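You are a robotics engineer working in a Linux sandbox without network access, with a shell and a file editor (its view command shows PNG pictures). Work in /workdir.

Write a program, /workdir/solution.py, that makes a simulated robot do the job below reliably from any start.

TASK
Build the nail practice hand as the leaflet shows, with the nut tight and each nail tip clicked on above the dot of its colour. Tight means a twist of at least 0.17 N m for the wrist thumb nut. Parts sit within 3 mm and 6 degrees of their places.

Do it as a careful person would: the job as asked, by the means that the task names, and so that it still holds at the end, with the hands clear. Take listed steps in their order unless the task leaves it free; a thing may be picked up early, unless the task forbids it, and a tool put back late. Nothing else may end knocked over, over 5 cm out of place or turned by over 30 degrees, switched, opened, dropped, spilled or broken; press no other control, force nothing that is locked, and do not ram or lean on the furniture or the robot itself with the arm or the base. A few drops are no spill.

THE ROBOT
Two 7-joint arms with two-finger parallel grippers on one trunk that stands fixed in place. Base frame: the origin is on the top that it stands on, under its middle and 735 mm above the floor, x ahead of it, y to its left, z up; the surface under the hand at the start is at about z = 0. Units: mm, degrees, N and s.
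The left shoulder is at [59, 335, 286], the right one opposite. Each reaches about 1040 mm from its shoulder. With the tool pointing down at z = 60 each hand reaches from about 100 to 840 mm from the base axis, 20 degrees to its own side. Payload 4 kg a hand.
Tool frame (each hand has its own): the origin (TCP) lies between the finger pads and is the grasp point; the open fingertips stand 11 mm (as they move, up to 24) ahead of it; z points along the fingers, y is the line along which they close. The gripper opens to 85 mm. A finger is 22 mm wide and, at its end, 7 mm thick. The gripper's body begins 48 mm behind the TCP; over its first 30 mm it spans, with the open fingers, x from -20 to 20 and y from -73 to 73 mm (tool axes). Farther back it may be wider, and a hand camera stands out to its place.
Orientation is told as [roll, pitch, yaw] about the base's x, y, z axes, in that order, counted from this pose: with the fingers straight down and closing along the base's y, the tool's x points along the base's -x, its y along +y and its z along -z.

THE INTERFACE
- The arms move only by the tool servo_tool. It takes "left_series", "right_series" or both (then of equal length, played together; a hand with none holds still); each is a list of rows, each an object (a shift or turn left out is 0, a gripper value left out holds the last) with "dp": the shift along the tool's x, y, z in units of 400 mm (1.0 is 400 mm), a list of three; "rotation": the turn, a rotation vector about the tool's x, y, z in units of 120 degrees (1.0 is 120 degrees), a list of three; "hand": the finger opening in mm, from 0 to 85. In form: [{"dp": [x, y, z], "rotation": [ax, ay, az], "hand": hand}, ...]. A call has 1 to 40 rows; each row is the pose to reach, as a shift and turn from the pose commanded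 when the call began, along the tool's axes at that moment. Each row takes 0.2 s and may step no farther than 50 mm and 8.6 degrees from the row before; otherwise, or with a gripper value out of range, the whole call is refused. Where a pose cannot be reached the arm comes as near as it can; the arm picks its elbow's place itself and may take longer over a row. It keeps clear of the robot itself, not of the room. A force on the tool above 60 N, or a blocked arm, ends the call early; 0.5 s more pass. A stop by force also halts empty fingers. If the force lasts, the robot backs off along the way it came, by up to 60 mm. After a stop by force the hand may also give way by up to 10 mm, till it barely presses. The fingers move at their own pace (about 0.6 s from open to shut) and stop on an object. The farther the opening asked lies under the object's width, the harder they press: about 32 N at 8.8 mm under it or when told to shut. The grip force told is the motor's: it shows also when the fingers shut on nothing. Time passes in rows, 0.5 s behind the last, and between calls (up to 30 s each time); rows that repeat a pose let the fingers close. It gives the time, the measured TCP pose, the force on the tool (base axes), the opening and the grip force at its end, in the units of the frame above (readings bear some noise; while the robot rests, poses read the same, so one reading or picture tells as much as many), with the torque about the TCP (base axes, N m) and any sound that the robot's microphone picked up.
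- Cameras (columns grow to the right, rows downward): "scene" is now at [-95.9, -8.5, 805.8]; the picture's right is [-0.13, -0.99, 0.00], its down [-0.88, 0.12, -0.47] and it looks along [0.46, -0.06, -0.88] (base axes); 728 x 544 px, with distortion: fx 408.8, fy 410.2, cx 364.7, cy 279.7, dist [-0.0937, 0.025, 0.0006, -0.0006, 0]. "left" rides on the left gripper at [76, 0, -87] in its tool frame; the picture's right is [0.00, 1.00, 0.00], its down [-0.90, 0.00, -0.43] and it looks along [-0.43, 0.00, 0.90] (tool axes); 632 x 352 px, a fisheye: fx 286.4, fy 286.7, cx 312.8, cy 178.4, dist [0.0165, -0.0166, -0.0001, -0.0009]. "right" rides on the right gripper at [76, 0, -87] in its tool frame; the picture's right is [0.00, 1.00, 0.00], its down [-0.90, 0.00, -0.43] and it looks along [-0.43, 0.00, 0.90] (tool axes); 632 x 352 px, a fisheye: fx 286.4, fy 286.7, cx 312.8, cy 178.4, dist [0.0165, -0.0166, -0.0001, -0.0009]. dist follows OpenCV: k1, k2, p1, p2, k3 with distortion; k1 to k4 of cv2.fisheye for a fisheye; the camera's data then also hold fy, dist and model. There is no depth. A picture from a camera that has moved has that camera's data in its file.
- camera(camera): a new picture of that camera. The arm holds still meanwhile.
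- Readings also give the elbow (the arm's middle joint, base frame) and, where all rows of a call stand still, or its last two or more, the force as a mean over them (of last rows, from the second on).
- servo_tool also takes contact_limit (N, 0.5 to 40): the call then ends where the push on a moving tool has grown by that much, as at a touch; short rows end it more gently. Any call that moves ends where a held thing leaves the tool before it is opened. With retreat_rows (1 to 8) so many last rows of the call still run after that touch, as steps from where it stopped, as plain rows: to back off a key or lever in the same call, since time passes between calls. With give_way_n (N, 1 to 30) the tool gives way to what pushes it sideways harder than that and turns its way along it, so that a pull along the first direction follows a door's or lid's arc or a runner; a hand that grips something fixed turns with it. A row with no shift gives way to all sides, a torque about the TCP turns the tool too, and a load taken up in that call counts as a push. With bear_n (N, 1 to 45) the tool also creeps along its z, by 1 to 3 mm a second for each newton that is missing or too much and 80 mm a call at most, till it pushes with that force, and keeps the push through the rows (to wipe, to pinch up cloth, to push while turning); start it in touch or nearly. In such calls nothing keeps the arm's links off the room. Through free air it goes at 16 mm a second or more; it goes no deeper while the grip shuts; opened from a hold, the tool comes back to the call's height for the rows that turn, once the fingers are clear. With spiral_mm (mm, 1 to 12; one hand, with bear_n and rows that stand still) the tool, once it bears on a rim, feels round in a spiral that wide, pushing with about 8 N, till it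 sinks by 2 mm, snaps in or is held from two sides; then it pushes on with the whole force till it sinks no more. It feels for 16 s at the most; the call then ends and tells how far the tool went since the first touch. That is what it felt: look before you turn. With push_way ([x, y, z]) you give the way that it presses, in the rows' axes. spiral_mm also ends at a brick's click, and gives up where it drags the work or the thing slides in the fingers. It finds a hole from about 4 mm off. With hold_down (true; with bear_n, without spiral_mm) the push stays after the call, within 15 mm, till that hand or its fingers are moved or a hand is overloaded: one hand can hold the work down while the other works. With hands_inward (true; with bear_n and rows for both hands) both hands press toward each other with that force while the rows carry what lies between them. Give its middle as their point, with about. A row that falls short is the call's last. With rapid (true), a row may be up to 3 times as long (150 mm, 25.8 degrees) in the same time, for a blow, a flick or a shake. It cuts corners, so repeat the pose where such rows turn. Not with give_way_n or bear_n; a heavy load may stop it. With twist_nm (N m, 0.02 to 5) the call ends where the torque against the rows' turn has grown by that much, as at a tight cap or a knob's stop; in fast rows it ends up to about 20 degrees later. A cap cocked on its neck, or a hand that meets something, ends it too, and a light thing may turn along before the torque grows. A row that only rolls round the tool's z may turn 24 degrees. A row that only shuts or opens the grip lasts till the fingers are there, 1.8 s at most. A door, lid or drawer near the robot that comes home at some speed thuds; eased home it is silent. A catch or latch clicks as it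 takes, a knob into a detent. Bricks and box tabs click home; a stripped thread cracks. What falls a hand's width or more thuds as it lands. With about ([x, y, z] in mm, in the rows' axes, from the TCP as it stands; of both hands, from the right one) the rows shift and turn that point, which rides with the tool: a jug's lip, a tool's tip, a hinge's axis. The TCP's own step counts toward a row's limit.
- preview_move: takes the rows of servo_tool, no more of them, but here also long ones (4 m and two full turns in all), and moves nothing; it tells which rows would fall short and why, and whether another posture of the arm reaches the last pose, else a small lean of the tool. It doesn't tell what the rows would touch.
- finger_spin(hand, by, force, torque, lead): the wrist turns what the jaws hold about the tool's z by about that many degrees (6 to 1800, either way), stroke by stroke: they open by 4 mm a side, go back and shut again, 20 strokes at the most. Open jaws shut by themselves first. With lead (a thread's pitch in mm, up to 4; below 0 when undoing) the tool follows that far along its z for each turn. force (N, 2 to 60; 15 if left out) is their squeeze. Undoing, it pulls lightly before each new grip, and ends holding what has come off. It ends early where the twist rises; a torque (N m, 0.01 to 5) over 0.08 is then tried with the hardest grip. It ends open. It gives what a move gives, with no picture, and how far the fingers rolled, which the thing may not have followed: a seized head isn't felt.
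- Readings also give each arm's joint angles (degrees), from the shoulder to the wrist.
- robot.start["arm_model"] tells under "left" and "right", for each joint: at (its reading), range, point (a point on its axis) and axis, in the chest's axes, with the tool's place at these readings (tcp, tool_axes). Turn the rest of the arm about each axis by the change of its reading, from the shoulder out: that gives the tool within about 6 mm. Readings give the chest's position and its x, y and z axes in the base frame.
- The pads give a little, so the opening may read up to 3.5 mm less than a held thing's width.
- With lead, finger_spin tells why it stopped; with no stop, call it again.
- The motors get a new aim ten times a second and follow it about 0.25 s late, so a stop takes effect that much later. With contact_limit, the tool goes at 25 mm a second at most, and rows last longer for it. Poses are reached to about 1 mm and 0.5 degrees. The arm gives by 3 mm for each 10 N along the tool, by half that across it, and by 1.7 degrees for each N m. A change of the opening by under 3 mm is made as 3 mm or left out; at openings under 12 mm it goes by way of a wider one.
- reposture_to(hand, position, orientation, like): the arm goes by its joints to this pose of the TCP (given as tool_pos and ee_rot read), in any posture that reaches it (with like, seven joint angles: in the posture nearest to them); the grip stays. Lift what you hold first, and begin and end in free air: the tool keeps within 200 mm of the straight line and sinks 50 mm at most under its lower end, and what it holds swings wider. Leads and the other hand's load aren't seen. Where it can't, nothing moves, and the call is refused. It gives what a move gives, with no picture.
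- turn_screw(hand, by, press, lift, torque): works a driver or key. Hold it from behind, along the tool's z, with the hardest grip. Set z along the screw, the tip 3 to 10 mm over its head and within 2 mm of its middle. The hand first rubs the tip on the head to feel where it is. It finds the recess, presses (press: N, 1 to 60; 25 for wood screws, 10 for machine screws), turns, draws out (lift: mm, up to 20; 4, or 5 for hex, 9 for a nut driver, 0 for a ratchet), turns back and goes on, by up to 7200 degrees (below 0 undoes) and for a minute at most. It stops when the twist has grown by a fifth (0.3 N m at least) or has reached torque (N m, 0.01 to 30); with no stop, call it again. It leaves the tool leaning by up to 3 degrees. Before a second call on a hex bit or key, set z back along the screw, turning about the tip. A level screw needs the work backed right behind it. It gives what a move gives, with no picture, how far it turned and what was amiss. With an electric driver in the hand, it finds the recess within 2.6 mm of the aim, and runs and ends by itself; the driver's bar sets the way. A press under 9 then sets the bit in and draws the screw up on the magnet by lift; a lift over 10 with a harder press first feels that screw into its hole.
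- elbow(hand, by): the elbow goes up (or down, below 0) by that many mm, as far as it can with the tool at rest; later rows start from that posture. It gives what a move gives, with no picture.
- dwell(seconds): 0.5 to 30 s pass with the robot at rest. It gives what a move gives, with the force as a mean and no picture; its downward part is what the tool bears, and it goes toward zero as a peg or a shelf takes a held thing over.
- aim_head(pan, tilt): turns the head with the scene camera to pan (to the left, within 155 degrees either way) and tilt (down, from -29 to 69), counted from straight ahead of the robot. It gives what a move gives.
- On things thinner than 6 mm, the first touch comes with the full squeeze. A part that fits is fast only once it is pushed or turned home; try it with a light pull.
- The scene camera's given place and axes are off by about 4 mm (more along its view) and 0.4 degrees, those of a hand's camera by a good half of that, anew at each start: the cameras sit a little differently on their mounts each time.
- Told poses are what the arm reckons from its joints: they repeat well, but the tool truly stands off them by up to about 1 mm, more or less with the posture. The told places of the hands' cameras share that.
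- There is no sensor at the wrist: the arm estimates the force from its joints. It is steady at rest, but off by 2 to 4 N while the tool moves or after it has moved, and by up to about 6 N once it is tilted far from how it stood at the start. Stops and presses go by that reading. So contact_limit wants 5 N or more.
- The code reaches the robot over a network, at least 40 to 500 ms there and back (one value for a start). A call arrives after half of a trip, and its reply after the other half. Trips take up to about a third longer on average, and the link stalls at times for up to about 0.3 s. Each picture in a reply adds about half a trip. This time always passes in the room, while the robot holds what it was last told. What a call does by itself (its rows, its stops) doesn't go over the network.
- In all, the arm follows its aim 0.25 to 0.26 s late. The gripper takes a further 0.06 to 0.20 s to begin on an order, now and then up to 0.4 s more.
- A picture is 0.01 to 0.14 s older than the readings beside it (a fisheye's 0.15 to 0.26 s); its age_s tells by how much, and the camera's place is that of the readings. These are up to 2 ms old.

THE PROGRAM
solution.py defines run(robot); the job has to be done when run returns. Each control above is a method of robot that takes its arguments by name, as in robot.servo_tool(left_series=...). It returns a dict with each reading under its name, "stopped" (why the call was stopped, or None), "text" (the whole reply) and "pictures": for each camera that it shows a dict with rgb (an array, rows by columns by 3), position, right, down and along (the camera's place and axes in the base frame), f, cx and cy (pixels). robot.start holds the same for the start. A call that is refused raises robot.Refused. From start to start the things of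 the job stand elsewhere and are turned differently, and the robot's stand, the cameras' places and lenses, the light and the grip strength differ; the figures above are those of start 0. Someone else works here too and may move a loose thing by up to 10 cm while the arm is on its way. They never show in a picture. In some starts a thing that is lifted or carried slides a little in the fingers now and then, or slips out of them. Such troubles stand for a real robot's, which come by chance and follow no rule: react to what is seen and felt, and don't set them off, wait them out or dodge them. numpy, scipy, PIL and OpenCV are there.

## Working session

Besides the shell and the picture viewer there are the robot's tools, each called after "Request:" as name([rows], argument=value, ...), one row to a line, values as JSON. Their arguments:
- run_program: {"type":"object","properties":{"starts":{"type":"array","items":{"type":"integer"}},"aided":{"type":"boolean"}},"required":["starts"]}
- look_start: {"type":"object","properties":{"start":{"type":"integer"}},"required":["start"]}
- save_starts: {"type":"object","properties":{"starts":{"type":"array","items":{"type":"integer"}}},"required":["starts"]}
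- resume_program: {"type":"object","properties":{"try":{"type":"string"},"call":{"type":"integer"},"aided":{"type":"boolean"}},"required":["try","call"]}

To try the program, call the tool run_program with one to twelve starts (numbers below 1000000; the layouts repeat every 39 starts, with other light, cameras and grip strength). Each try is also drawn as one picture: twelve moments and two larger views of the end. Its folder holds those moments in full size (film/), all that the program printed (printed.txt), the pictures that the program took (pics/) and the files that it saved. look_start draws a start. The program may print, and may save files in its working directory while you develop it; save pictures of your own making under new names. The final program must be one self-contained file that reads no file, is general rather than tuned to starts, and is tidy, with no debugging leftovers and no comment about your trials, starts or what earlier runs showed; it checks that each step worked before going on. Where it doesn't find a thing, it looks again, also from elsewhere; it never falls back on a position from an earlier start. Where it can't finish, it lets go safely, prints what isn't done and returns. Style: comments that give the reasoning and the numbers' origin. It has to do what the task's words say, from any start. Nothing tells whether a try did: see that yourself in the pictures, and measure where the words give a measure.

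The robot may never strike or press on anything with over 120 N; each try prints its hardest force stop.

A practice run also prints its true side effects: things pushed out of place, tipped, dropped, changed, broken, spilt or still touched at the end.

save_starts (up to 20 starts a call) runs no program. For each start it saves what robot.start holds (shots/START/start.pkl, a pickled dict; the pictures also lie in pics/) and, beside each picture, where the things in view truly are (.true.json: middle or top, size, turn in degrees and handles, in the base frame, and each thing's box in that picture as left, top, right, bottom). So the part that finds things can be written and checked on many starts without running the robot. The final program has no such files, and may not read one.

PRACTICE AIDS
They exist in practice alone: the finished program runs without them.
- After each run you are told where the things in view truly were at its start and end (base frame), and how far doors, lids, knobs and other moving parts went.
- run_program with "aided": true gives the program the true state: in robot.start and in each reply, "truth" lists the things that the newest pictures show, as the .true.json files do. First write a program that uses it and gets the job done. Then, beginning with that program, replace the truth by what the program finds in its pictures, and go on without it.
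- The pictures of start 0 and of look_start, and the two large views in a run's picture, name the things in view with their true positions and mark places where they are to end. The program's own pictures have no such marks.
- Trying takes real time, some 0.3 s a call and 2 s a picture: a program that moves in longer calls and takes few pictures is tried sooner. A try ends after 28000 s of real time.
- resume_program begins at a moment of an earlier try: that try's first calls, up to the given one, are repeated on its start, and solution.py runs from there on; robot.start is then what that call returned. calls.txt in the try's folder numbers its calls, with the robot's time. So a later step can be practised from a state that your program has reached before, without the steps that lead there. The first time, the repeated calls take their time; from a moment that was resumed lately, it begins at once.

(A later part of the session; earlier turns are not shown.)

```bash
cd /workdir; wc -l src/*; cat src/30_find.py
```

```text
    30 src/00_head.py
   123 src/10_geometry.py
   284 src/20_vision.py
   170 src/25_parts.py
   358 src/30_find.py
   354 src/40_arm.py
   200 src/50_cell.py
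   201 src/55_look.py
   132 src/60_grips.py
   157 src/65_plan.py
   329 src/70_skills.py
   269 src/75_mount.py
   189 src/80_job.py
  2796 total


# --------------------------------------------------------------------------
# Finding things in a picture without knowing where they are
# --------------------------------------------------------------------------
WORK_AREA = np.array([450.0, 100.0, 0.0]), 1400.0  # middle and side of a square that holds all the arms reach
LEAST_ASKEW = 0.55  # match of a part that has fallen onto something: on the hand, skin against skin shows few edges
VIEW_RANGE = 400.0  # from here a hand camera shows a nail tip 10 pixels wide


def balanced(view):
    """The view's colours with the light's cast taken out: the table top is grey."""
    rgb = view.rgb[view.shown]
    level = rgb.mean(1, keepdims=True)
    grey = (np.ptp(rgb, axis=1) < 0.16 * level[:, 0]) & (level[:, 0] > 90) & (level[:, 0] < 248)
    return view.rgb / (np.median(rgb[grey] / level[grey], 0) if grey.sum() > 200 else 1.0)


def hue_and_chroma(rgb):
    red, green, blue = np.moveaxis(np.asarray(rgb, float), -1, 0)
    a, b = red - (green + blue) / 2, 0.866 * (green - blue)
    return np.degrees(np.arctan2(b, a)) % 360, np.hypot(a, b)


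def find_slabs(view, size, inside, count):
    """Poses of rectangles that have an edge along their sides and `inside` true within; likeliest first."""
    shade = view.blurred(np.log(view.rgb + 20), 1.5)
    middle, scores = (np.array(view.shown.shape) - 1) / 2, []
    width, length = np.round(np.array(size) / view.step).astype(int)
    for yaw in range(0, 180, 4):
        spin = cv2.getRotationMatrix2D(tuple(middle), yaw, 1.0)
        turned, filled, shown = (cv2.warpAffine(np.float32(image), spin, view.shown.shape, borderMode=border)
                                 for image, border in ((shade, cv2.BORDER_REPLICATE), (inside, 0), (view.shown, 0)))
        sides = []
        for axis, span, window in ((1, width, (3, int(0.85 * length))), (0, length, (int(0.85 * width), 3))):
            # A tenth in brightness from cell to cell is a full edge; what is hidden counts as a third of one.
            edge = np.minimum(np.abs(np.gradient(turned, axis=axis)).max(2) / 0.1, 1)
            edge = cv2.blur(ndimage.maximum_filter1d(edge, 3, axis) * shown + 0.3 * (1 - shown), window)
            sides += [np.roll(edge, span // 2, axis), np.roll(edge, -(span // 2), axis)]
        box = int(0.9 * width), int(0.9 * length)
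        score = np.prod(sides, 0) ** 0.25 * cv2.blur(filled * shown, box) / np.maximum(cv2.blur(shown, box), 0.6)
        scores.append(cv2.warpAffine(score, spin, view.shown.shape, flags=cv2.WARP_INVERSE_MAP + cv2.INTER_LINEAR))
    scores = np.nan_to_num(scores)
    peaks = np.argwhere((scores == ndimage.maximum_filter(scores, (9, 11, 11), mode="wrap")) & (scores > 0.2))
    return [flat(*view.place((column, row))[:2], 0, 4.0 * turn)
            for turn, row, column in peaks[np.argsort(-scores[tuple(peaks.T)])[:count]]]


def level_spread(shift, height=0.5, turn=5.0):
    """For `fit`: a thing that lies level."""
    return [shift, shift, height, 0.05, 0.05, turn]


def worth(found):
    """High for a fit that matches well and is well in sight."""
    return found.match * found.seen ** 0.3


def best_of(fits, enough=np.inf):
    """The fit that is worth most; the first that is worth `enough` ends the search."""
    best = Fit(flat(0, 0, 0))
    for found in fits:
        best = max(found, best, key=worth)
        if worth(best) > enough:
            break
    return best


def fit_near(pictures, solids, guess):
    """Fit a slab whose place is known to 20 mm only, as from the scene camera."""
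    rough = best_of(fit(pictures, solids, guess.shifted((x, y, 0)), level_spread(8, turn=2), reach=8)
                    for x in (0, -12, 12) for y in (0, -12, 12))
    return fit(pictures, solids, levelled(rough.pose, 0), level_spread(4, 1.0, 2), reach=4)


def find_rest(picture, solids):
    """The rest is the dark slab; its dots, and what is built on it, tell which way round it lies."""
    view = TopView(picture, WORK_AREA[0] + 10 * UP, WORK_AREA[1], 3.0)
    level, rgb = view.rgb.mean(2), balanced(view)
    dark = (level < 0.8 * np.percentile(level[view.shown], 75)) & (hue_and_chroma(rgb)[1] < 30)
    inside = dark + 0.8 * is_skin(rgb)
    inside *= np.minimum(1.5 - view.blurred(inside, 150), 1)  # floors and walls can be so, too, but go on all round
    rough = []
    for slab in find_slabs(view, REST_SIZE, inside, 20):
        rough += [fit([picture], solids, way, level_spread(6), reach=9) for way in (slab, slab * HALF_TURN)]
        if worth(best_of(rough)) > 0.72:
            return best_of(rough)
    # Where glare hides one of the slab's edges, the guess is too far off for a single fit.
    rough = rough[:2] + sorted(rough[2:], key=worth, reverse=True)[:4]
    return best_of(itertools.chain(rough, (fit_near([picture], solids, levelled(found.pose, 0)) for found in rough)), 0.72)


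def find_trays(picture, rest):
    """Fits of the green and the grey tray, for their floors and rims matter to the jaws."""
    view = TopView(picture, WORK_AREA[0] + 6 * UP, WORK_AREA[1], 3.0)
    level, (hue, chroma) = view.rgb.mean(2), hue_and_chroma(balanced(view))
    free = outside(rest, REST_SIZE, view.place(np.indices(hue.shape).T)) > 0
    insides = {"green tray": (chroma > 12) & (hue > 70) & (hue < 160),
               "grey tray": (chroma < 12) & (level > 60) & (level < 200) & free}
    return {kind: best_of((fit([picture], SHAPES[kind], slab, level_spread(5), reach=8)
                           for slab in find_slabs(view, TRAY_SIZE, inside, 12)), enough=0.8)
            for kind, inside in insides.items()}


def find_leaflet(picture):
    """(likeness, pose): the print is laid over the picture for every place and turn."""
    shades = np.array([[int(digit) for digit in row] for row in LEAFLET_PRINT.split()], float)
    shades = (shades - shades.mean()) / shades.std()
    heights = 240.0 - 20.0 * np.arange(len(shades))
    views = [TopView(picture, WORK_AREA[0] + z * UP, WORK_AREA[1] + 400, 5.0) for z in heights]
    layers = [view.blurred(view.rgb.mean(2), 7.0) for view in views]
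    best = (0.0, None)
    margin, count = 56, len(layers[0])  # the print reaches 280 mm from its middle at the most
    for yaw in range(0, 360, 4):
        product = total = squares = 0.0
        for row, layer, z in zip(shades, layers, heights):
            for shade, x in zip(row, range(-200, 201, 20)):
                a, b, _ = np.round(turn_z(yaw) @ (x, LEAFLET_FOOT + LEAFLET_SLOPE * z, 0) / 5.0).astype(int) + margin
                patch = layer[b:b + count - 2 * margin:2, a:a + count - 2 * margin:2]
                product, total, squares = product + shade * patch, total + patch, squares + patch ** 2
        likeness = product / shades.size / np.sqrt(squares / shades.size - (total / shades.size) ** 2 + 50)
        row, column = np.unravel_index(likeness.argmax(), likeness.shape)
        if likeness[row, column] > best[0]:
            best = likeness[row, column], flat(*views[0].place(2 * np.array([column, row]) + margin)[:2], 0, yaw)
    return best


def is_skin(rgb):
    hue, chroma = hue_and_chroma(rgb)
    return (chroma > 20) & (hue > 8) & (hue < 66)


def colour_gaps(rgb):
    """How unlike each nail colour it is; under 1 is within what that colour can look like."""
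    hue, chroma = hue_and_chroma(rgb)
    gaps = {f"{name} tip": max(abs(wrap(hue - middle)) / spread, 20 / (chroma + 1))
            for name, (middle, spread) in HUES.items()}
    cream = np.linalg.norm(chroma * toward(hue) - 12 * toward(35))
    return {**gaps, "white tip": max(cream / 24, 170 / (max(rgb) + 1))}


def tip_colour(picture, pose):
    """The more colourful half of a tip's top, which leaves out the glints; grey ground tells the light's cast."""
    ring = circle(0, 0, 1, 1, 16)
    top = picture.colours(picture.pixels(pose.out([ring * (6 * r, 10.5 * r, 6.5) for r in (0.25, 0.5, 0.7, 0.85)])))
    ground = np.median(picture.colours(picture.pixels(pose.out([ring * (15, 20, 0)])))[0], 0) + 1
    chroma = hue_and_chroma(top)[1]
    cast = ground / ground.mean() if np.ptp(ground) < 0.17 * ground.mean() else 1.0
    return top[chroma >= np.median(chroma)].mean(0) / cast ** 0.5  # only by half, as an overexposed top has lost it


def shows_socket(pictures, kind, pose):
    """Whether a tip lies on its dome: then in some views a patch of the socket's size is darker than its rim all round."""
    rim = np.array([(a * x, b * y, 0) for x, y in ((1, 0), (1, 0.6), (0.5, 1)) for a in (1, -1) for b in (1, -1)])
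    spots = np.array([[(x, y, 8.0)] for x in np.arange(-1.5, 1.6, 0.5) for y in np.arange(-7, 7.1, 0.5)])

    def darkness(picture):
        inner, outer = (picture.colours(picture.pixels(pose.out(spots + rim * size))).mean(-1) + 1
                        for size in ((1.9, 3.2, 0), (3.7, 5.2, 0)))
        return (inner / outer).max(1).min()

    # A white socket is the faintest, at about 0.92; the glints on a coloured dome can feign 0.95.
    return kind in TIPS and any(darkness(picture) < (0.96 if kind == "white tip" else 0.91) for picture in pictures)


def spots_of(view, image, inner, outer, clear, yaws=(0,), among=True):
    """(cell, turn) of the best spots where the image is higher on the ring `inner` than on `outer`, all round.

    Steps beyond `clear` count little more, so a faint thing scores and a strong edge on one side doesn't.
    """
    margin, count = 50, len(image)
    image = np.pad(image, margin, "edge")

    def shifted(ring, yaw):
        shifts = np.int32(np.round(ring @ turn_z(yaw).T / view.step)) + margin
        return [image[y:y + count, x:x + count] for x, y, _ in shifts]

    def score_at(yaw):
        steps = (a - b for a, b in zip(shifted(inner, yaw), shifted(outer, yaw)))
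        return sum(step / (np.abs(step) + clear) for step in steps) / len(inner)

    scores = np.array([view.blurred(score_at(yaw), 1.2) for yaw in yaws])
    score = scores.max(0) * (view.shown & among)
    cells = np.argwhere((score > 0.38) & (score == ndimage.maximum_filter(score, int(20 / view.step))))
    return [(cell, yaws[scores[:, cell[0], cell[1]].argmax()]) for cell in cells[np.argsort(-score[tuple(cells.T)])[:16]]]


def guess_by_holes(picture, view, at_height):
    """Palm, back and fingers: their holes are dark spots on skin, and show even where parts touch."""
    smooth, ring = view.blurred(view.rgb, 1.0), circle(0, 0, 0, 1, 12)
    holes = [cell for cell, _ in spots_of(view, -smooth[..., 0], 0.8 * ring, 6.0 * ring, 30,
                                          among=is_skin(view.blurred(view.rgb, 2.5)))]
    span = np.r_[PIN_HOLES[1] - PIN_HOLES[0], 0]
    # Counted from its ring, the first four of these lines lie within any finger, and the last two beside it.
    strips = np.array([np.linspace((x, -14, z), (x, -54, z), 16) for x, z in
                       ((-5, 2), (5, 2), (-4, 10), (4, 10), (-17, 6), (17, 6))])
    for hole in holes:
        guesses = []
        for mate, (kind, top) in itertools.product(holes, (("palm", BLOCK_TOP), ("back", BACK_TOP))):
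            first, second = at_height(hole, top), at_height(mate, top)
            if abs(np.linalg.norm(second - first) - np.linalg.norm(span)) < 4:
                guesses.append((kind, flat(*first, bearing(second - first) - bearing(span)) * flat(*-PIN_HOLES[0], 0)))
        poses = [flat(*at_height(hole, RING_TOP), yaw) for yaw in range(0, 360, 3)]
        skin = picture.colours(picture.pixels(np.array([pose.out(strips.reshape(-1, 3)) for pose in poses]))) @ SKIN
        skin = np.percentile(skin.reshape(len(poses), *strips.shape[:2]), 25, axis=2)
        along = poses[np.argmax(skin[:, :4].min(1) - 0.3 * skin[:, 4:].mean(1))]
        yield guesses + [(kind, along * flat(*-ring_of(kind))) for kind in FINGER_SIZES]


def guess_by_contrast(picture, view, at_height, kinds):
    """Nail tips are more colourful, brighter or less like skin than what lies round them, and the nut is darker."""
    smooth, ring, yaws = view.blurred(view.rgb, 1.2), circle(0, 0, 0, 1, 12), range(0, 180, 20)
    inner, outer, (hue, chroma) = ring * (4, 8.5, 0), ring * (10.5, 15.5, 0), hue_and_chroma(smooth)
    unlike_skin = np.where(chroma > 20, np.minimum(np.abs(wrap(hue - 30)), 60), 60)
    on_skin = view.blurred(is_skin(smooth), 12) > 0.35
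    for image, clear, among in ((chroma, 20, True), (smooth @ (0.6, 0.4, 0), 4, True), (unlike_skin, 12, on_skin)):
        for cell, yaw in spots_of(view, np.float32(image), inner, outer, clear, yaws, among):
            pose = flat(*at_height(cell, 6.0), yaw)
            gaps = colour_gaps(tip_colour(picture, pose))
            for kind in [kind for kind in sorted(gaps, key=gaps.get) if kind in kinds and gaps[kind] < 1.15][:1]:
                yield [(kind, pose), (kind, pose * HALF_TURN)]
    for cell, _ in spots_of(view, -smooth[..., 1], 8 * ring, 19 * ring, 30, among=chroma < 40):
        yield [("nut", flat(*at_height(cell, 8.0)))]


def guess_by_bars(view, at_height, kind):
    """A finger that lies on its side shows no hole, only a bar of skin."""
    end = FINGER_SIZES[kind][0] / 2
    sides = [(side, y) for side in (1, -1) for y in np.linspace(-0.7 * end, 0.7 * end, 5)]
    inner, outer = (np.array([(side * across, y, 0) for side, y in sides] + [(0, way * along, 0) for way in (1, -1)] * 2)
                    for across, along in ((2, end - 7), (14, end + 7)))
    for cell, yaw in spots_of(view, view.blurred(view.rgb @ np.float32(SKIN), 1.5), inner, outer, 10, range(0, 180, 9)):
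        yield from (rolled(flat(*at_height(cell, FINGER_AXIS), yaw + turn), roll) for turn in (0, 180) for roll in (90, -90))


def merit(found):
    """Which of two fits to the same patch is the better: mirror images differ only in their scatter."""
    return found.match - found.scatter


def in_good_view(picture, points, within=VIEW_RANGE):
    """For each point, whether a hand camera's picture shows it well enough to find a part there."""
    rays = points - picture.camera.p
    distances = np.linalg.norm(rays, axis=1)
    return (picture.shows(points, margin=3) & picture.frames(picture.pixels(points), margin=6)
            & (distances < within) & (-rays[:, 2] > 0.5 * distances))


def fit_lying(pictures, kind, guess):
    """Fit a part that lies level within some 6 mm of the guess."""
    reach = 3.5 + np.ptp(points_of(kind)[:, 1]) / 25
    rough = fit(pictures, SHAPES[kind], guess, level_spread(6, turn=12), reach=reach)
    return fit(pictures, SHAPES[kind], levelled(rough.pose, guess.p[2]), level_spread(3, 1.0), reach=3)


def fit_askew(pictures, kind, guess, rises=(0, -9, 9)):
    """Fit a part that may lean, and lie higher or lower along the line of sight. A tip is too round to show a lean."""
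    lean, sight = (0.05 if kind in TIPS else 12.0), pictures[0].camera.p - guess.p
    rough = best_of(fit(pictures, SHAPES[kind], guess.shifted(rise * sight / sight[2]), [6, 6, 6, lean, lean, 12],
                        reach=3.5 + np.ptp(points_of(kind)[:, 1]) / 25) for rise in rises)
    return fit(pictures, SHAPES[kind], rough.pose, [3, 3, 3, lean / 2, lean / 2, 5], reach=3)


def least_match(kind, distance):
    """True fits score higher. Shadow hides some of a tall part's outline; any pale patch is a little like the white tip."""
    if kind == "white tip":
        return 0.66 if distance < 210 else 0.76
    return 0.65 if kind in ("palm", "back", "nut") else 0.75


def near_view(picture):
    """A top view of what a hand camera's picture shows well."""
    eye = picture.camera.p
    view = TopView(picture, (*eye[:2], 12.0), 2 * min(VIEW_RANGE, 1.8 * eye[2]), 1.25)
    view.shown &= np.linalg.norm(view.place(np.indices(view.shown.shape).T) - eye, axis=2) < min(VIEW_RANGE, 2 * eye[2])
    return view


def under(picture, view, ground, cell, height):
    """The point under a thing that shows in this cell and stands `height` over the ground."""
    eye, place = picture.camera.p, view.place(cell[::-1])
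    return eye + (place - eye) * (ground(place) + height - eye[2]) / (place[2] - eye[2]) - height * UP


def share_in_view(picture, kind, pose):
    return in_good_view(picture, pose.out(footprint(kind))).mean()


def find_parts(picture, ground, kinds):
    """The parts of these kinds that lie flat; `ground` gives the height of what a point lies over."""
    view, parts = near_view(picture), []
    at_height = functools.partial(under, picture, view, ground)
    for guesses in itertools.chain(guess_by_holes(picture, view, at_height),
                                   guess_by_contrast(picture, view, at_height, kinds)):
        fits = [(kind, fit_lying([picture], kind, guess)) for kind, guess in guesses
                if kind in kinds and share_in_view(picture, kind, guess) > 0.5]
        for kind, best in sorted(fits, key=lambda pair: -merit(pair[1]))[:1]:
            least = least_match(kind, np.linalg.norm(best.pose.p - picture.camera.p))
            if best.match > least and share_in_view(picture, kind, best.pose) > 0.85:
                doubt = colour_gaps(tip_colour(picture, best.pose))[kind] if kind in TIPS else 0
                parts.append(Part(kind, levelled(best.pose), best.match - 0.1 * doubt))
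    return apart(sorted(parts, key=lambda part: -part.score))


def toward_tenon(picture, kind, guess):
    """A finger's pose, swung about its ring to where a white spot shows: that stands out even on the palm."""
    ring, tenon = guess * flat(*ring_of(kind)), tenon_of(kind) + TENON_TOP * UP
    poses = [ring * flat(0, 0, 0, yaw) * flat(*-ring_of(kind)) for yaw in range(0, 360, 2)]
    white = picture.colours(picture.pixels(np.array([pose.out(tenon + [(0, 0, 0), (-5.5, 0, 0), (5.5, 0, 0), (0, 10, 0)])
                                                     for pose in poses]))) @ WHITE
    return poses[np.argmax(white[:, 0] - white[:, 1:].max(1))]


def has_colour(picture, kind, pose):
    if kind in TIPS:
        return colour_gaps(tip_colour(picture, pose))[kind] < 1.15
    core = picture.colours(picture.pixels(pose.out(footprint(kind) * (0.4, 0.7, 0) + FINGER_AXIS * UP))[None])
    return (np.median(core[0] @ SKIN - 0.21 * core[0].mean(1)) > 10) == (kind != "nut")


def find_fallen(picture, kind, things):
    """Sightings of a part that may lie any way up, even on top of the hand.

    They are scored by the edges that the known `things` don't explain; the best comes first.
    """
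    view, eye, parts = near_view(picture), picture.camera.p, []
    known = np.vstack([picture.pixels(pose.out(solid.rim(pose.into(eye), 1.5)[0]))
                       for pose, solids in things for solid in solids if solid.tint is not None])
    for height in (6.0, 24.0, 42.0):
        at_height = functools.partial(under, picture, view, lambda place, height=height: height)
        guesses = [guess for guesses in itertools.chain(guess_by_holes(picture, view, at_height),
                                                        guess_by_contrast(picture, view, at_height, [kind]))
                   for its_kind, guess in guesses if its_kind == kind]
        if kind in FINGER_SIZES:
            guesses += [other for guess in guesses for other in (rolled(guess, 180), toward_tenon(picture, kind, guess))]
            guesses += guess_by_bars(view, at_height, kind)
        for guess in guesses:
            if share_in_view(picture, kind, guess) > 0.7:
                found = fit_askew([picture], kind, guess)
                if found.match > LEAST_ASKEW and found.seen > 0.7 and has_colour(picture, kind, found.pose):
                    edges = found.edges[0]
                    new = cdist(edges.found, known).min(1) * picture.scale_at(found.pose.p) > 2.5
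                    parts.append(Part(kind, found.pose, found.match * np.average(new, weights=edges.weights)))
    return apart(sorted((part for part in parts if part.score > 0.25), key=lambda part: -part.score))


def covers(part, point):
    """Whether the point lies within the part's outline, seen from above."""
    return ConvexHull(part.pose.out(points_of(part.kind))[:, :2]).equations.dot((*point[:2], 1)).max() < 2


def apart(parts):
    """Of sightings at one place, the first."""
    kept = []
    for part in parts:
        if not any(covers(other, part.pose.p) or covers(part, other.pose.p) for other in kept):
            kept.append(part)
    return kept
```

```bash
cd /workdir; sed -n 183,235p runs/057_start89/printed.txt | cut -c1-240; cat src/55_look.py
```

```text
== nut 384
-- carry nut [('right', [89.0, 20.0])] [337.3 413.9   4. ] yaw -20.2 tilt 0.0 384
  stock [('nut', [272.0, 374.0], 0.84)] dropped []
  located nut [271.8 374.2   4.3] yaw -2.6 tilt 0.0 0.77 1.00 0.37 T[273, 373] z4 yaw 162 tilt 0
  at grip [ 0.2  0.4 -0.2  0.1  0.1  0.3] [-1.   0.3 -0.5]
  gripped 24.8 30.7 [ 0.7 -0.4  0.   0.  -0.  -0.3] 0.22
  in hand [-0.4 -0.5 -0. ] [ 0.  -0.6 -0.1] 0.48 0.78 0.56 [337.5 414.3  44.4] yaw -20.5 tilt 0.6 T[338, 414] z45 yaw 143 tilt 0
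  in hand [-0.9 -0.4 -4.4] [-0.1 15.3 -0.3] 0.52 0.74 0.55 [337.7 414.6  40.1] yaw -20.7 tilt 15.3 T[338, 414] z45 yaw 143 tilt 0
-- mount nut [('left', [70.0, 0.0])] None 406
  stock [('nut', [337.0, 413.0], 0.91)] dropped []
  located nut [337.6 413.4   4.2] yaw -20.8 tilt 0.0 0.90 1.00 0.40 T[338, 414] z4 yaw 143 tilt 0
  at grip [ 0.  -0.4 -0.1 -0.1  0.1 -0. ] [-2.1 -0.8  1.3]
  gripped 24.8 31.0 [ 0.7 -0.4  0.   0.   0.  -0.5] 0.76
  [425] servo_tool stopped in row 3 (left hand): the held thing left the tool; the commanded pose is now the measured one
Trying again: the nut has slipped out of the jaws.
survey 0.93 {'rest': ('[307.6 225.5   0. ] yaw -92.4 tilt 0.0', np.float64(0.86)), 'green tray': ('[329.9 504.5  -0.1] yaw 99.8 tilt 0.0', np.float64(0.91)), 'grey tray': ('[385.1 -92.   -0.1] yaw 90.4 tilt 0.0', np.float64(0.98))}
  rest [313.3 227.    0.3] yaw -92.1 tilt 0.0 0.96 0.60 T[314, 227] z0 yaw -92 tilt 0
  rest [313.6 226.7  -0.3] yaw -92.1 tilt 0.0 0.82 0.50 T[314, 227] z0 yaw -92 tilt 0
  sits nut [ 0.3 -0.3  6.7  0.   0.   0.1] 0.17 1.00 T[340, 407] z0 yaw -164 tilt 90 wanted [393.7 239.7  49.7] yaw -92.1 tilt 0.0 False
search nut 250 [330. 390.   0.] 730
  tray green tray [336.8 506.2  -0.2] yaw 99.8 tilt 0.0 0.90 0.77 T[337, 506] z0 yaw -80 tilt 0
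  stock [] dropped []
search nut 250 [330. 300.   0.] 641
  stock [] dropped []
search nut 250 [420. 480.   0.] 575
  stock [] dropped []
search nut 180 [330. 390.   0.] 730
  stock [] dropped []
search nut 180 [330. 300.   0.] 689
  stock [] dropped []
  fallen? nut [337.8 384.8  41.8] yaw -13.0 tilt 48.7 0.57
  examined nut [341.4 405.2   8.9] yaw -2.7 tilt 36.9 0.40 1.00 -0.12 level 0.22 -0.39 T[340, 407] z0 yaw -164 tilt 90
search nut 180 [420. 480.   0.] 663
  stock [] dropped []
search nut 180 [270. 480.   0.] 634
  stock [] dropped []
search nut 180 [480. 390.   0.] 609
  stock [] dropped []
search nut 180 [330. 240.   0.] 596
  stock [] dropped []
search nut 250 [180. 510.   0.] 526
  stock [] dropped []
search nut 250 [120. 180.   0.] 473
  stock [] dropped []
search nut 250 [570. 390.   0.] 428
  stock [] dropped []
search nut 250 [300. 660.   0.] 413
  stock [] dropped []
  fallen? nut [339.4 403.   -5.4] yaw -0.8 tilt 6.9 0.55
  examined nut [338.8 408.9   9.5] yaw -1.2 tilt 9.5 0.31 1.00 -0.26 level 0.26 -0.34 T[340, 407] z0 yaw -164 tilt 90
search nut 250 [390.  90.   0.] 382
  stock [('pink tip', [230.0, 29.0], 0.92)] dropped []
search nut 250 [510. 660.   0.] 338


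# --------------------------------------------------------------------------
# Looking round: the head's camera finds the large things, the hands' cameras the parts
# --------------------------------------------------------------------------
HEAD_AIMS = [(25, 58), (-25, 58), (0, 45), (0, 66)]  # pan and tilt, where the first picture doesn't do


def scene_pictures(cell):
    yield Picture(cell.robot.camera(camera="scene")["pictures"]["scene"])
    if cell.rest is None:  # the arms hid other things when they stood at their start
        yield Picture(cell.robot.start["pictures"]["scene"])
    for pan, tilt in HEAD_AIMS:
        cell.call("aim_head", pan=pan, tilt=tilt)
        yield Picture(cell.robot.camera(camera="scene")["pictures"]["scene"])


def survey(cell):
    """Find leaflet, rest and trays, with the arms standing aside."""
    for arm in cell.arms:
        arm.park()
    built = [Solid(seat.pose.out(solid.points), solid.tint, solid.weight)
             for seat in cell.built if seat.kind not in TIPS for solid in SHAPES[seat.kind]]
    leaflet, best = (0.0, None), {}
    for picture in scene_pictures(cell):
        leaflet = max(leaflet, find_leaflet(picture), key=lambda found: found[0])
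        picture = picture.behind([(leaflet[1], SHAPES["leaflet"])] if leaflet[0] > 0.8 else [])
        rest = best_of([find_rest(picture, SHAPES["rest"] + built), *best.get("rest", [])])
        best = {kind: [best_of([found, *best.get(kind, [])])]
                for kind, found in {"rest": rest, **find_trays(picture, rest.pose)}.items()}
        print("survey", round(leaflet[0], 2), {k: (show(v[0].pose), round(v[0].match, 2)) for k, v in best.items()})  # DEV
        # Wrong finds score under 0.7 for the leaflet and about 0.5 for the others.
        if leaflet[0] > 0.8 and rest.match > 0.7 and all(found.match > 0.58 for found, in best.values()):
            break
    if leaflet[0] < 0.6 or rest.match < 0.55 or min(found.match for found, in best.values()) < 0.45:
        raise Trouble("the leaflet, the rest or a tray is not to be seen")
    cell.leaflet, rough = leaflet[1], {kind: levelled(found.pose, 0) for kind, (found,) in best.items()}
    rest = rough.pop("rest")
    # This camera is good to 20 mm only, so what the hands' cameras have measured stands unless it has moved.
    if cell.rest is None or differ(cell.rest, rest, 22, 5):
        cell.rest = rest
    known = {tray.kind: tray for tray in cell.trays if not differ(tray.pose, rough[tray.kind], 30, 180)}
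    cell.trays = [known.get(kind, Part(kind, pose, score=0.0)) for kind, pose in rough.items()]
    cell.mark_bounds()


def calibrate(cell, arm):
    """Find how a hand camera sits: the rest has to come out at one place from all round. Gives the pictures."""
    outward, views = bearing(cell.rest.p - shoulder_of(arm.side)), []
    for turn in (-110, -40, 40, 110):
        headings = outward + turn + np.array([0, -15, 15])
        tool = cell.viewpoint(arm, cell.rest.out((0, -25, REST_TOP)), 215, headings)[1]
        if tool and cell.reach(arm, tool, WIDE_OPEN):
            views.append(cell.check_rest([cell.photo(arm)]))
    sets = [found.edges[0] for found in views if not differ(found.pose, cell.rest, 12, 2)]
    if len(views) < 2:  # out of this arm's reach, which then has little use for its camera
        return []
    if len(sets) < 2:
        raise Trouble("the rest has been moved")
    # The plate's edge is blurred by its shadow, so the dots count more.
    weights = np.concatenate([edges.weights * np.where(edges.pieces == 0, 0.3, 1) for edges in sets])

    def rest_at(x):
        return cell.rest.nudged(np.r_[x[6:8], 0, 0, 0, x[8]])

    def misses(x):  # the mounts are off by about 2 mm and 0.2 degrees, and each posture by 0.4 mm
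        found = []
        for edges, shift in zip(sets, x[9:].reshape(-1, 3)):
            edges.picture.remount(x[:6])
            found.append(edges.misses(rest_at(x).shifted(shift)))
        return np.r_[np.concatenate(found) * np.sqrt(weights) / 0.5, x[:3] / 2, x[3:6] / 0.2, x[9:] / 0.4]

    x = least_squares(misses, np.zeros(9 + 3 * len(sets)), loss="soft_l1", x_scale=0.1).x
    arm.mount, cell.rest = x[:6], rest_at(x)
    print("mount", arm.side, len(sets), x[:9].round(2))  # DEV
    return [edges.picture for edges in sets]


def read_dots(cell, pictures):
    """The kind of tip for each digit. Each colour is there once, which settles red against pink."""
    gaps = []
    for *_, dot in DIGITS:
        points = cell.rest.out(circle(*dot, REST_TOP, 1.8, 8))
        colours = [picture.colours(picture.pixels(points)[None])[0] for picture in pictures
                   if picture.behind([(cell.rest, SHAPES["rest"])]).shows(points, margin=0.5).all()]
        if not colours:
            raise Trouble("a dot on the rest is not to be seen")
        gaps.append(colour_gaps(np.median(np.vstack(colours), 0)))
    print("dots", [{k: round(float(v), 1) for k, v in g.items() if v < 2} for g in gaps])  # DEV
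    return min(itertools.permutations(TIPS), key=lambda kinds: sum(gap[kind] ** 2 for gap, kind in zip(gaps, kinds)))


def take_stock(cell, picture, but=None):
    """Bring the trays and the list of loose parts up to date with a hand camera's picture."""
    for tray in cell.trays:  # its score is how much of its outline the best view so far has matched
        if in_good_view(picture, tray.pose.out(footprint(tray.kind))).mean() > max(tray.score, 0.3):
            found = fit_near([picture], SHAPES[tray.kind], tray.pose)
            print("  tray", tray.kind, show(found.pose), f"{found.match:.2f} {found.seen:.2f}", tru("palm parts tray" if tray.kind[:4] == "gree" else "finger parts tray", tray.pose.p))  # DEV
            if found.match > 0.55 and found.match * found.seen > tray.score:
                tray.pose, tray.score = levelled(found.pose, 0), found.match * found.seen
    picture = picture.behind([(cell.rest, SHAPES["rest"][1:])]
                             + [(cell.rest * seat.pose, SHAPES[seat.kind]) for seat in cell.built])
    seen = [part for part in find_parts(picture, cell.ground, cell.wanted())
            if cell.beyond_bounds(part.pose.p) < 0 and not cell.is_mirage(part)]
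    others = [part for part in cell.loose if part is not but]
    # A part is gone where the picture would surely show it; where it is seen anew, the new sighting counts.
    unseen = [part for part in others
              if part.askew or not in_good_view(picture, part.pose.out(footprint(part.kind)), 300).all()
              or fit([picture], SHAPES[part.kind], part.pose, level_spread(2, 1, 3)).match > least_match(part.kind, 0) - 0.1]
    cell.last_seen.update({part.kind: part.pose.p for part in others})
    cell.loose = apart([but] * (but is not None) + sorted(seen + unseen, key=lambda part: -part.score - 0.1 * (part in seen)))
    cell.mark_bounds()
    print("  stock", [(part.kind, part.pose.p[:2].round().tolist(), round(float(part.score), 2)) for part in seen], "dropped", [part.kind for part in others if not any(q.kind == part.kind for q in cell.loose)])  # DEV


def glance(cell, point, distance):
    """Take stock round a point. Gives the picture, or None if no arm gets a view."""
    picture = cell.look_at(point, distance)
    if picture:
        take_stock(cell, picture)
    return picture


def how_it_lies(pictures, part, kinds):
    """(kind, fit) of a part that may have fallen. A finger may turn out to be another of these kinds."""
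    def best(guesses):
        fits = [(kind, fit_askew(pictures, kind, guess, range(-27, 28, 9))) for kind, guess in guesses]
        return max(fits, key=lambda pair: merit(pair[1]) - (pair[1].seen < 0.7))

    if part.kind not in FINGER_SIZES:  # rolling shifts a tip's middle by half its thickness
        sides = [rolled(part.pose * flat(4 * side, 0, 0), 90 * side) for side in (1, -1) if part.kind in TIPS]
        return best((part.kind, pose) for pose in (part.pose, *sides))
    pose = best((part.kind, rolled(pose, roll)) for pose in (part.pose, part.pose * HALF_TURN)
                for roll in (0, 90, 180, 270))[1].pose
    return best((kind, pose * flat(*end * (ring_of(part.kind) - ring_of(kind))))
                for kind in FINGER_SIZES if kind in kinds for end in (1, -1)[:1 + (kind != part.kind)])


def examine(cell, part, pictures=()):
    """Find out from two sides how a part lies that may have fallen. Gives whether it is what it was taken for."""
    places = [part.pose.p + side * 35 * toward(part.pose.yaw) for side in (1, -1)]
    pictures = [*pictures, *filter(None, (cell.look_at(place, 190) for place in places))]
    if not pictures:
        return True
    kind, found = how_it_lies(pictures, part, cell.wanted())
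    ground = cell.ground(found.pose.p)
    level = fit_lying(pictures, kind, levelled(found.pose, ground))
    print("  examined", kind, show(found.pose), f"{found.match:.2f} {found.seen:.2f} {merit(found):.2f} level {level.match:.2f} {merit(level):.2f}", tru(kind, found.pose.p))  # DEV
    if found.match < LEAST_ASKEW or found.seen < 0.7:
        cell.forget(part, mirage=True)
        return False
    expected, part.kind, part.score = part.kind, kind, found.match
    # Two views tell a tilt to 2 degrees and a height to 2 mm; a tip on its dome looks 4 mm higher than it lies.
    off_ground = found.pose.tilt > 3.5 or found.pose.p[2] - ground > (7 if kind in TIPS else 3)
    if off_ground and merit(found) > merit(level) + 0.03:
        part.lie_askew(found.pose)
    else:
        part.pose, part.askew, part.roll = levelled(level.pose, ground), False, 0.0
        part.on_dome |= shows_socket(pictures, kind, part.pose)
    return kind == expected


def look_for_fallen(cell, picture, kind):
    for part in find_fallen(picture, kind, cell.things())[:2]:
        print("  fallen?", kind, show(part.pose), f"{part.score:.2f}")  # DEV
        if cell.is_open(part.pose.p[None], 30)[0] and not cell.is_mirage(part):  # the leaflet's foot is a pale bar, too
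            part.lie_askew(part.pose)
            cell.loose.append(part)
            found = examine(cell, part, [picture])
            cell.loose = apart(cell.loose)  # from close by it may have turned out to be a known one
            if found:
                return


def search(cell, kinds, distances):
    """Look over the table until parts of all these kinds are known, from each distance in turn.

    It begins round where a part was seen last, or else round the tray that it belongs in.
    """
    def missing():
        return next(iter(Counter(kinds) - Counter(part.kind for part in cell.loose)), None)

    grid = np.array([(x, y, 0.0) for x in range(0, 1100, 30) for y in range(-600, 800, 30)])
    unseen = dict.fromkeys(distances, grid[cell.is_open(grid, 10)])
    for within, distance in itertools.product((150, np.inf), distances):
        while kind := missing():
            points = unseen[distance]
            away = np.linalg.norm(points - cell.last_seen.get(kind, cell.trays[kind not in (*LARGE, "nut")].pose.p) * (1, 1, 0), axis=1)
            if not (away < within).any():
                break
            odds, spans = (away < within) / (1 + (away / 120) ** 4), cdist(points, points)
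            best = np.argmax(np.maximum(1 - spans / (0.5 * distance), 0) @ odds)
            print("search", kind, distance, points[best], len(points))  # DEV
            picture = glance(cell, points[best] + cell.ground(points[best]) * UP, distance)
            done = spans[best] < 0.2 * distance  # this much has had the best view that there is
            if picture:  # farther out a point counts as seen with room for a part round it
                room = circle(0, 0, 0, 15 + np.ptp(points_of(kind)[:, 1]) / 4, 4)
                done |= np.all([in_good_view(picture, points + shift, 1.35 * distance) for shift in room], 0)
                if kind in cell.astray and missing() == kind:
                    look_for_fallen(cell, picture, kind)
            unseen[distance] = points[~done]
```

```bash
cd /workdir; cat src/25_parts.py; cat src/60_grips.py
```

```text
# --------------------------------------------------------------------------
# The kit, as measured in calibrated pictures. Each frame has its origin under the part's middle;
# fingers and nail tips point along -y.
# --------------------------------------------------------------------------
SKIN, HOLE, WHITE = (1.07, -0.43, -0.43), (-0.3, -0.1, 0.0), (-0.4, 0.0, 0.7)
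DARK, GREEN = (-0.1, -0.3, -0.1), (-0.6, 1.0, -0.4)

HAND_OUTLINE = np.array([
    (21.8, 52.9), (9.8, 59.0), (-14.1, 59.1), (-21.9, 57.3), (-29.8, 50.5), (-34.0, 41.8), (-38.6, 28.6),
    (-46.0, 0.1), (-48.4, -24.8), (-48.3, -40.7), (-44.7, -46.5), (-40.0, -49.8), (-20.1, -55.8), (6.9, -59.2),
    (29.9, -54.5), (36.1, -48.3), (43.3, -28.3), (49.8, -2.0), (47.9, 9.0), (39.2, 26.6), (29.4, 42.5)])
BLOCK_OUTLINE = np.vstack([HAND_OUTLINE[:8], [(-48.6, -25.8), (26.9, -25.8), (26.9, 46.6)]])
PIN_HOLES = np.array([(-8.2, -6.8), (-4.2, 33.1)])  # in palm and back alike; the second takes the stud
LEDGE, BLOCK_TOP, BACK_TOP = 12.0, 24.0, 12.0  # the fingers lie on the palm's ledge, the back on its block
PEG_TOP, RING_TOP, NAIL_BED, TENON_TOP, FINGER_AXIS = 23.5, 10.0, 10.5, 12.0, 8.0
RING_FROM_END, TENON_FROM_END, SOCKET = 8.2, 12.6, 3.8  # the socket lies off the tip's middle, to its blunt end

FINGER_SIZES = {"thumb": (71.0, 21.7), "finger": (89.1, 17.6), "long finger": (103.1, 17.8),
                "little finger": (75.0, 15.4)}
# From the thumb to the little finger: kind, peg on the palm, direction, dot on the rest.
DIGITS = [("thumb", (38.7, 0.1), 55.9, (85.7, 6.8)), ("finger", (26.7, -44.9), 20.9, (46.7, -81.4)),
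          ("long finger", (5.7, -48.9), 5.9, (4.6, -104.7)), ("finger", (-16.3, -45.9), -9.1, (-42.1, -87.1)),
          ("little finger", (-38.3, -38.8), -26.1, (-83.0, -59.6))]
# Middle and spread of each colour's hue under all sorts of light; white has none.
HUES = {"red": (1.5, 7.5), "pink": (329.0, 25.0), "purple": (279.0, 25.0), "teal": (176.0, 20.0)}
TIPS = [f"{colour} tip" for colour in (*HUES, "white")]
LARGE = ["palm", "back"]
KIT = ["palm", *(kind for kind, *_ in DIGITS), "back", "nut", *TIPS]

REST_SIZE, REST_TOP, GUIDE_TOP, STUD_TOP = (196.0, 232.0), 14.0, 47.0, 62.0
PALM_ON_REST = flat(-11.7, 46.5, REST_TOP)
TRAY_SIZE, TRAY_FLOOR, TRAY_RIM = (280.0, 240.0), 4.0, 9.0

# The leaflet stands like an easel. Its print, in brightness 0 to 9, in squares of 20 mm from the top down:
LEAFLET_PRINT = """777777777777777999998 899757998778998799987 998999999999999999897 832369766897677986787
                   511268555785557866667 643487656887669866688 899978888999999988888 899757999999999856558
                   999999888996555525328 985799676673324635328 777887555875438622217 877778887999999622337"""
LEAFLET_FOOT, LEAFLET_SLOPE, LEAFLET_TOP = -96.0, 0.64, 265.0


def ring_of(kind):
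    return np.array([0.0, FINGER_SIZES[kind][0] / 2 - RING_FROM_END, 0.0])


def tenon_of(kind):
    return np.array([0.0, TENON_FROM_END - FINGER_SIZES[kind][0] / 2, 0.0])


def rolled(pose, angle):
    """A finger's or tip's pose after rolling about a line along it."""
    return pose * Pose(FINGER_AXIS * UP, turn_y(angle)) * flat(0, 0, -FINGER_AXIS)


def finger_shape(kind):
    length, width = FINGER_SIZES[kind]
    ring, tenon, end = ring_of(kind)[1], tenon_of(kind)[1], -length / 2

    def section(y, breadth, height):
        return [(side * across * breadth / 2, y, up * height) for side in (1, -1)
                for across, up in ((0.87, 0.0), (1.0, 0.57), (0.68, 0.85), (0.25, 1.0))]

    knuckles = ring - 12.5 - 0.15 * length, ring + 14.2 - 0.56 * length
    return [Solid(prism(circle(0, ring, 0, 9.2), 0, RING_TOP), SKIN),
            Solid(section(ring - 6, 12.3 + 0.16 * width, 10.3) + section(knuckles[0], width, 16.3)
                  + section(knuckles[1], 0.98 * width, 16.5) + section(end + 18, 0.91 * width, 11.3), SKIN),
            Solid(section(end + 18, 0.91 * width, 11.0) + section(end + 7, 0.86 * width, NAIL_BED)
                  + section(end + 2, 0.7 * width, 9.0) + section(end, 0.43 * width, 6.5), SKIN),
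            *(Solid(circle(0, ring, z, 3.3), HOLE, 2.0) for z in (0, RING_TOP)),
            Solid(prism(oblong(0, tenon, 5.1, 8.1), TENON_TOP - 0.5, TENON_TOP), WHITE, 2.0)]


def tip_shape(tint):
    """An egg, blunt toward the knuckle, with upright sides under a dome."""
    half = [(1.3, 12.2), (3.4, 11.5), (5.2, 9.65), (6.6, 6.1), (7.1, 1.0), (6.55, -4.05), (5.3, -8.1),
            (3.85, -10.65), (1.65, -12.2)]
    return [Solid([(side * x * across, y * along, z) for x, y in half for side in (1, -1) for across, along, z in
                   ((0.98, 0.98, 0.0), (1.0, 1.0, 4.8), (0.8, 0.88, 6.6), (0.3, 0.5, 8.0))], tint)]


def rest_shape():
    solids = [Solid(prism(oblong(0, 0, *REST_SIZE, 16), 0, REST_TOP), DARK, 0.5)]
    solids += [Solid(circle(*dot, REST_TOP, 5.0), OWN, 2.0) for *_, dot in DIGITS]
    for kind, _, direction, dot in DIGITS:  # a cradle with two cheeks lies 21 mm short of each dot
        cradle = prism(oblong(0, 21, FINGER_SIZES[kind][1] + 7, 14), REST_TOP, REST_TOP + LEDGE + 6)
        solids.append(Solid(flat(*dot, 0, direction).out(cradle)))
    return solids + [Solid(PALM_ON_REST.out(prism(circle(*hole, 0, 3.0, 8), 0, top - REST_TOP)))
                     for hole, top in zip(PIN_HOLES, (GUIDE_TOP, STUD_TOP))]


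def rim_shape():
    width, length = TRAY_SIZE
    bars = [oblong(side * (width / 2 - 2.5), 0, 5, length - 12) for side in (1, -1)]
    bars += [oblong(0, side * (length / 2 - 2.5), width - 12, 5) for side in (1, -1)]
    bars += [circle(a * (width / 2 - 8), b * (length / 2 - 8), 0, 6, 8) for a in (1, -1) for b in (1, -1)]
    return [Solid(prism(bar, 0, TRAY_RIM)) for bar in bars]


SHAPES = {
    "rest": rest_shape(),
    "rim": rim_shape(),
    "robot": [*(Solid(prism(circle(60, y, 0, 62, 12), 0, 330)) for y in (-330, 330)),  # the arms' posts and the mast
              Solid(prism(circle(0, 0, 0, 55, 12), 0, 62)), Solid(prism(oblong(10, 0, 140, 56), 60, 114))],
    **{kind: [Solid(prism(oblong(0, 0, *TRAY_SIZE, 12), 0, TRAY_RIM), tint)]
       for kind, tint in (("green tray", GREEN), ("grey tray", DARK))},
    "leaflet": [Solid([(x, y, z) for x in (-210, 210) for y, z in (
        (LEAFLET_FOOT, 0), (LEAFLET_FOOT + LEAFLET_SLOPE * LEAFLET_TOP, LEAFLET_TOP), (100, LEAFLET_TOP), (100, 0))])],
    "palm": [Solid(prism(HAND_OUTLINE, 0, LEDGE), SKIN), Solid(prism(BLOCK_OUTLINE, 0, BLOCK_TOP), SKIN),
             *(Solid(circle(*hole, BLOCK_TOP, 3.3), HOLE, 2.0) for hole in PIN_HOLES),
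             *(Solid(np.vstack([prism(circle(*peg, 0, 2.85, 12), LEDGE, PEG_TOP - 1.5),
                                circle(*peg, PEG_TOP, 1.9, 12)]), WHITE) for _, peg, *_ in DIGITS)],
    "back": [Solid(prism(HAND_OUTLINE, 0, BACK_TOP), SKIN),
             *(Solid(circle(*hole, BACK_TOP, 3.3), HOLE, 2.0) for hole in PIN_HOLES)],
    "stud": [Solid(np.vstack([circle(0, 0, 0, 3.5), circle(0, 0, 12.0, 2.6)]), HOLE)],  # where it stands out of the back
    "nut": [Solid(prism(circle(0, 0, 0, 12.2), 0, 14.0), DARK), Solid(circle(0, 0, 14.0, 3.15), HOLE, 2.0)],
    **{kind: finger_shape(kind) for kind in FINGER_SIZES},
    **{kind: tip_shape(ANY if kind == "white tip" else OWN) for kind in TIPS},
}


@dataclass(eq=False)
class Part:
    kind: str
    pose: Pose  # in the base frame; of a held part in the tool's
    score: float = 1.0  # how well it matched when it was last seen
    either_way: bool = True  # a nail tip's ends are nearly alike, so a closer look may turn it round
    askew: bool = False  # it has fallen, and doesn't lie flat on the ground as the kit's parts do
    roll: float = 0.0  # of a fallen finger or tip about its long axis; the pose leaves this out
    on_dome: bool = False  # a tip that lies upside down, which doesn't change its outline

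    @property
    def overturned(self):
        return self.on_dome or abs(self.roll) > 45

    @property
    def on_side(self):
        return 45 < abs(self.roll) < 135

    def lie_askew(self, pose):
        self.askew, self.roll = True, 0.0
        if self.kind in (*FINGER_SIZES, *TIPS):
            self.roll = np.degrees(np.arctan2(-pose.R[2, 0], pose.R[2, 2]))
        self.pose = rolled(pose, -self.roll)


@dataclass(eq=False)
class Seat:
    """A part's place on the hand."""
    kind: str
    pose: Pose  # in the rest's frame
    base: "Seat"  # the part that carries it; None for the rest's own pins
    focus: np.ndarray  # the points that have to be in sight for fitting it, in the part's frame
    depth: float  # how far pin or peg enter it
    fast: bool = False  # the part is on, and tight or clicked if it has to be


@functools.cache
def points_of(kind):
    return np.vstack([solid.points for solid in SHAPES[kind]])


@functools.cache
def footprint(kind):
    """Points round a part's outline, at a height that meets the rims and all other parts."""
    corners = points_of(kind)[:, :2]
    corners = corners[ConvexHull(corners).vertices]
    rim = np.vstack([np.linspace(a, b, int(np.linalg.norm(b - a) / 7) + 1, endpoint=False)
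                     for a, b in zip(corners, np.roll(corners, -1, 0))])
    return np.c_[rim, np.full(len(rim), 4.5)]


# --------------------------------------------------------------------------
# Ways to hold the parts: pinched, pressed from above to slide them, or clamped between both hands
# --------------------------------------------------------------------------
@dataclass(eq=False)
class Hold:
    arm: Arm
    tool: Pose  # in the part's frame
    width: float  # between the jaws
    cost: float
    mounts: bool = True  # else it is good only for setting the part down elsewhere

    def winds_up(self, pose):
        """Whether the last joint is near its stop with the part at this pose; it can't turn on past it."""
        return abs(spin_of(self.arm.side, pose * self.tool)) > 155


@dataclass
class Pinch:
    spot: tuple  # between the jaws, in the part's frame
    across: float  # direction in which the jaws close
    width: float
    low: float  # the jaws touch from this height over the part's underside ...
    high: float  # ... up to this one
    lean: float  # the most that the tool may lean
    cost: float = 0.0

    def tool(self, heading, lean):
        """The tool in the part's frame, with the touching piece of the pads centred on the spot."""
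        tool = tool_pose((0, 0, 0), self.across + heading, lean)
        pad = tool.out([(x, 0, fingertip_reach(self.width) - z) for x in range(-11, 12, 2) for z in range(0, 30, 2)])
        rise = self.low - pad[:, 2].min()
        middle = pad[pad[:, 2] + rise <= self.high].mean(0)
        return tool.shifted((self.spot[0] - middle[0], self.spot[1] - middle[1], rise))


def waist_of(kind):
    """Where a finger is highest and has room for the jaws: between the palm and the cradle."""
    return 0.0, ring_of(kind)[1] - 0.45 * FINGER_SIZES[kind][0]


# The higher pinches clear a tray's rim. The back has none: it is wider than the jaws open,
# and they squeeze it out where it tapers.
PINCHES = {
    "palm": [Pinch((-10.4, -16.0), 0, 75.5, LEDGE + 2, BLOCK_TOP, 30)],  # the block, in front of the thumb's peg
    "back": [],
    "nut": [Pinch((0, 0), across, 24.5, low, 14.0, 60, low - 3) for across in range(0, 180, 30) for low in (3.0, 6.5)],
    **{kind: [Pinch(waist_of(kind), 0, width, 3.0, 13.0, 40), Pinch(waist_of(kind), 0, width, 6.5, 13.0, 20, 4)]
       for kind, (_, width) in FINGER_SIZES.items()},
    **{kind: [Pinch((0, 1.0), 0, 14.3, 0.7, 5.0, 40)] for kind in TIPS},
}
# Spot on the top, opening of the jaws (wide apart they also turn the part), most lean.
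PRESSES = {
    "palm": ((-8, 14, BLOCK_TOP), 56.0, 60), "back": ((0, -3, BACK_TOP), 70.0, 60), "nut": ((0, 0, 14.0), 0.0, 60),
    **{kind: ((*waist_of(kind), 16.0), 0.0, 40) for kind in FINGER_SIZES},
    **{kind: ((0, 0, 8.0), 0.0, 40) for kind in TIPS},
}
# Direction, and offset from the middle, of the lines along which the back has opposite sides within 10 degrees.
CLAMP_LINES = [(0, 0), (170, 0), (160, 0), (110, -3), (100, 0), (90, 3), (80, 6), (70, 8), (60, 12)]
CLAMP_OPENING, CLAMP_PLAY = 16.0, 7.0
# (lean toward the back, roll along its edge): with more, a jaw's corner would ride over the 12 mm edge.
CLAMP_SLANTS = [(lean, side * roll) for lean, rolls in ((0, (8, 14, 20)), (5, (14,)), (10, (8,)), (15, (4,)))
                for roll in rolls for side in (1, -1)] + [(0, 0), (10, 0), (20, 0)]
LEANS = (0, 10, -10, 20, -20, 30, -30, 40, 50, 58)


def pinches(cell, kind):
    """The nut is spun about the tool's own axis, and a tip pushed straight home: a leaning hold won't mount them."""
    most, dislike = (0, 0.2) if kind == "nut" else (20, 0.4) if kind in TIPS else (90, 0.2)
    return [Hold(arm, pinch.tool(heading, lean), pinch.width, pinch.cost + dislike * abs(lean), abs(lean) <= most)
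            for pinch in PINCHES[kind] for heading in (90, -90) for lean in LEANS if abs(lean) <= pinch.lean
            for arm in cell.arms]


def turning_pinches(cell, part):
    """Holds on an overturned finger or tip, leaning as far as the gripper's bulk allows."""
    pinch, ways = replace(PINCHES[part.kind][0], high=points_of(part.kind)[:, 2].max()), [(90, 65), (-90, 65)]
    if part.on_side and part.kind in FINGER_SIZES:  # taken by the very end, it can fall clear of the lower jaw
        spot = 3 * -np.sign(part.roll), FINGER_SIZES[part.kind][0] / 2
        pinch, ways = replace(pinch, spot=spot, width=RING_TOP), [(-90, 45), (-90, 65)]
    return [Hold(arm, pinch.tool(*way), pinch.width, 0.0) for way in ways for arm in cell.arms]


def presses(cell, kind):
    spot, opening, most = PRESSES[kind]
    holds = []
    for heading, lean in itertools.product(range(0, 360, 15), [lean for lean in LEANS if abs(lean) <= most]):
        tool = tool_pose((0, 0, 0), heading, lean)
        jaws = tool.out(jaw_points(opening))
        touch = jaws[jaws[:, 2] < jaws[:, 2].min() + 0.1].mean(0)
        holds += [Hold(arm, tool.shifted(spot - touch), opening, abs(lean) / 5) for arm in cell.arms]
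    return holds


def clamps(arm, direction, offset):
    """Holds on one edge of the back: both jaws of a hand touch it with their sides, like a V block."""
    sides, out = ConvexHull(HAND_OUTLINE).equations, toward(direction)
    ahead = sides[sides[:, :2] @ out[:2] > 1e-6]
    starts = [(0, -3, 0) + (offset + way * (CLAMP_OPENING + JAW_THICK) / 2) * toward(direction + 90) for way in (-1, 1)]
    ends = np.array([p - out * np.max((ahead[:, :2] @ p[:2] + ahead[:, 2]) / (ahead[:, :2] @ out[:2])) for p in starts])
    normal, holds = bearing(ends[1] - ends[0]) - 90, []
    for (lean, roll), camera_in in itertools.product(CLAMP_SLANTS, (True, False)):
        tool = tool_pose((0, 0, 0), normal + 180, lean) if camera_in else tool_pose((0, 0, 0), normal, -lean)
        tool = tool.nudged(np.r_[0, 0, 0, roll * toward(normal)])
        jaws = tool.out(jaw_points(CLAMP_OPENING))
        touch = tool.out((-JAW_WIDTH / 2 * (-1) ** camera_in, 0, fingertip_reach(CLAMP_OPENING)))
        shift = (ends.mean(0) - touch) * (1, 1, 0) + (1.0 - jaws[:, 2].min()) * UP
        holds.append(Hold(arm, tool.shifted(shift), CLAMP_OPENING, lean / 10 + abs(roll) / 4, camera_in))
    return holds


def jaw_gap(cell, part, tool, width, play):
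    """Between other things and the jaws, from `play` wider than their hold to closed on it."""
    points = tool.out(np.vstack([jaw_points(min(width + play, WIDE_OPEN)), jaw_points(width)]))
    balls, below = gripper_balls(width)[2:], np.vstack([circle(0, 0, -0.8, 0.6, 6), -UP])
    body = (tool.out(balls[:, :3])[:, None] + balls[:, 3:, None] * below).reshape(-1, 3)
    # The body comes down among the parts only where the tool leans far; its balls are some 3 mm too large.
    return cell.gap(np.vstack([points, body[body[:, 2] < 30] + 3 * UP]), but=part)


def usable(cell, part, pose, holds, play=6.0, margin=1.0):
    """The holds that an arm can take or leave with the part at this pose, easiest first."""
    found = []
    for hold in holds:
        tool, opening = pose * hold.tool, min(hold.width + 2 * play, WIDE_OPEN)
        cost = hold.arm.discomfort(tool, opening)
        if np.isfinite(cost):
            cost = max(cost, hold.arm.discomfort(tool.raised(45), opening))
        if np.isfinite(cost) and jaw_gap(cell, part, tool, hold.width, play) > margin:
            found.append(replace(hold, cost=hold.cost + cost))
    return sorted(found, key=lambda hold: hold.cost)
```

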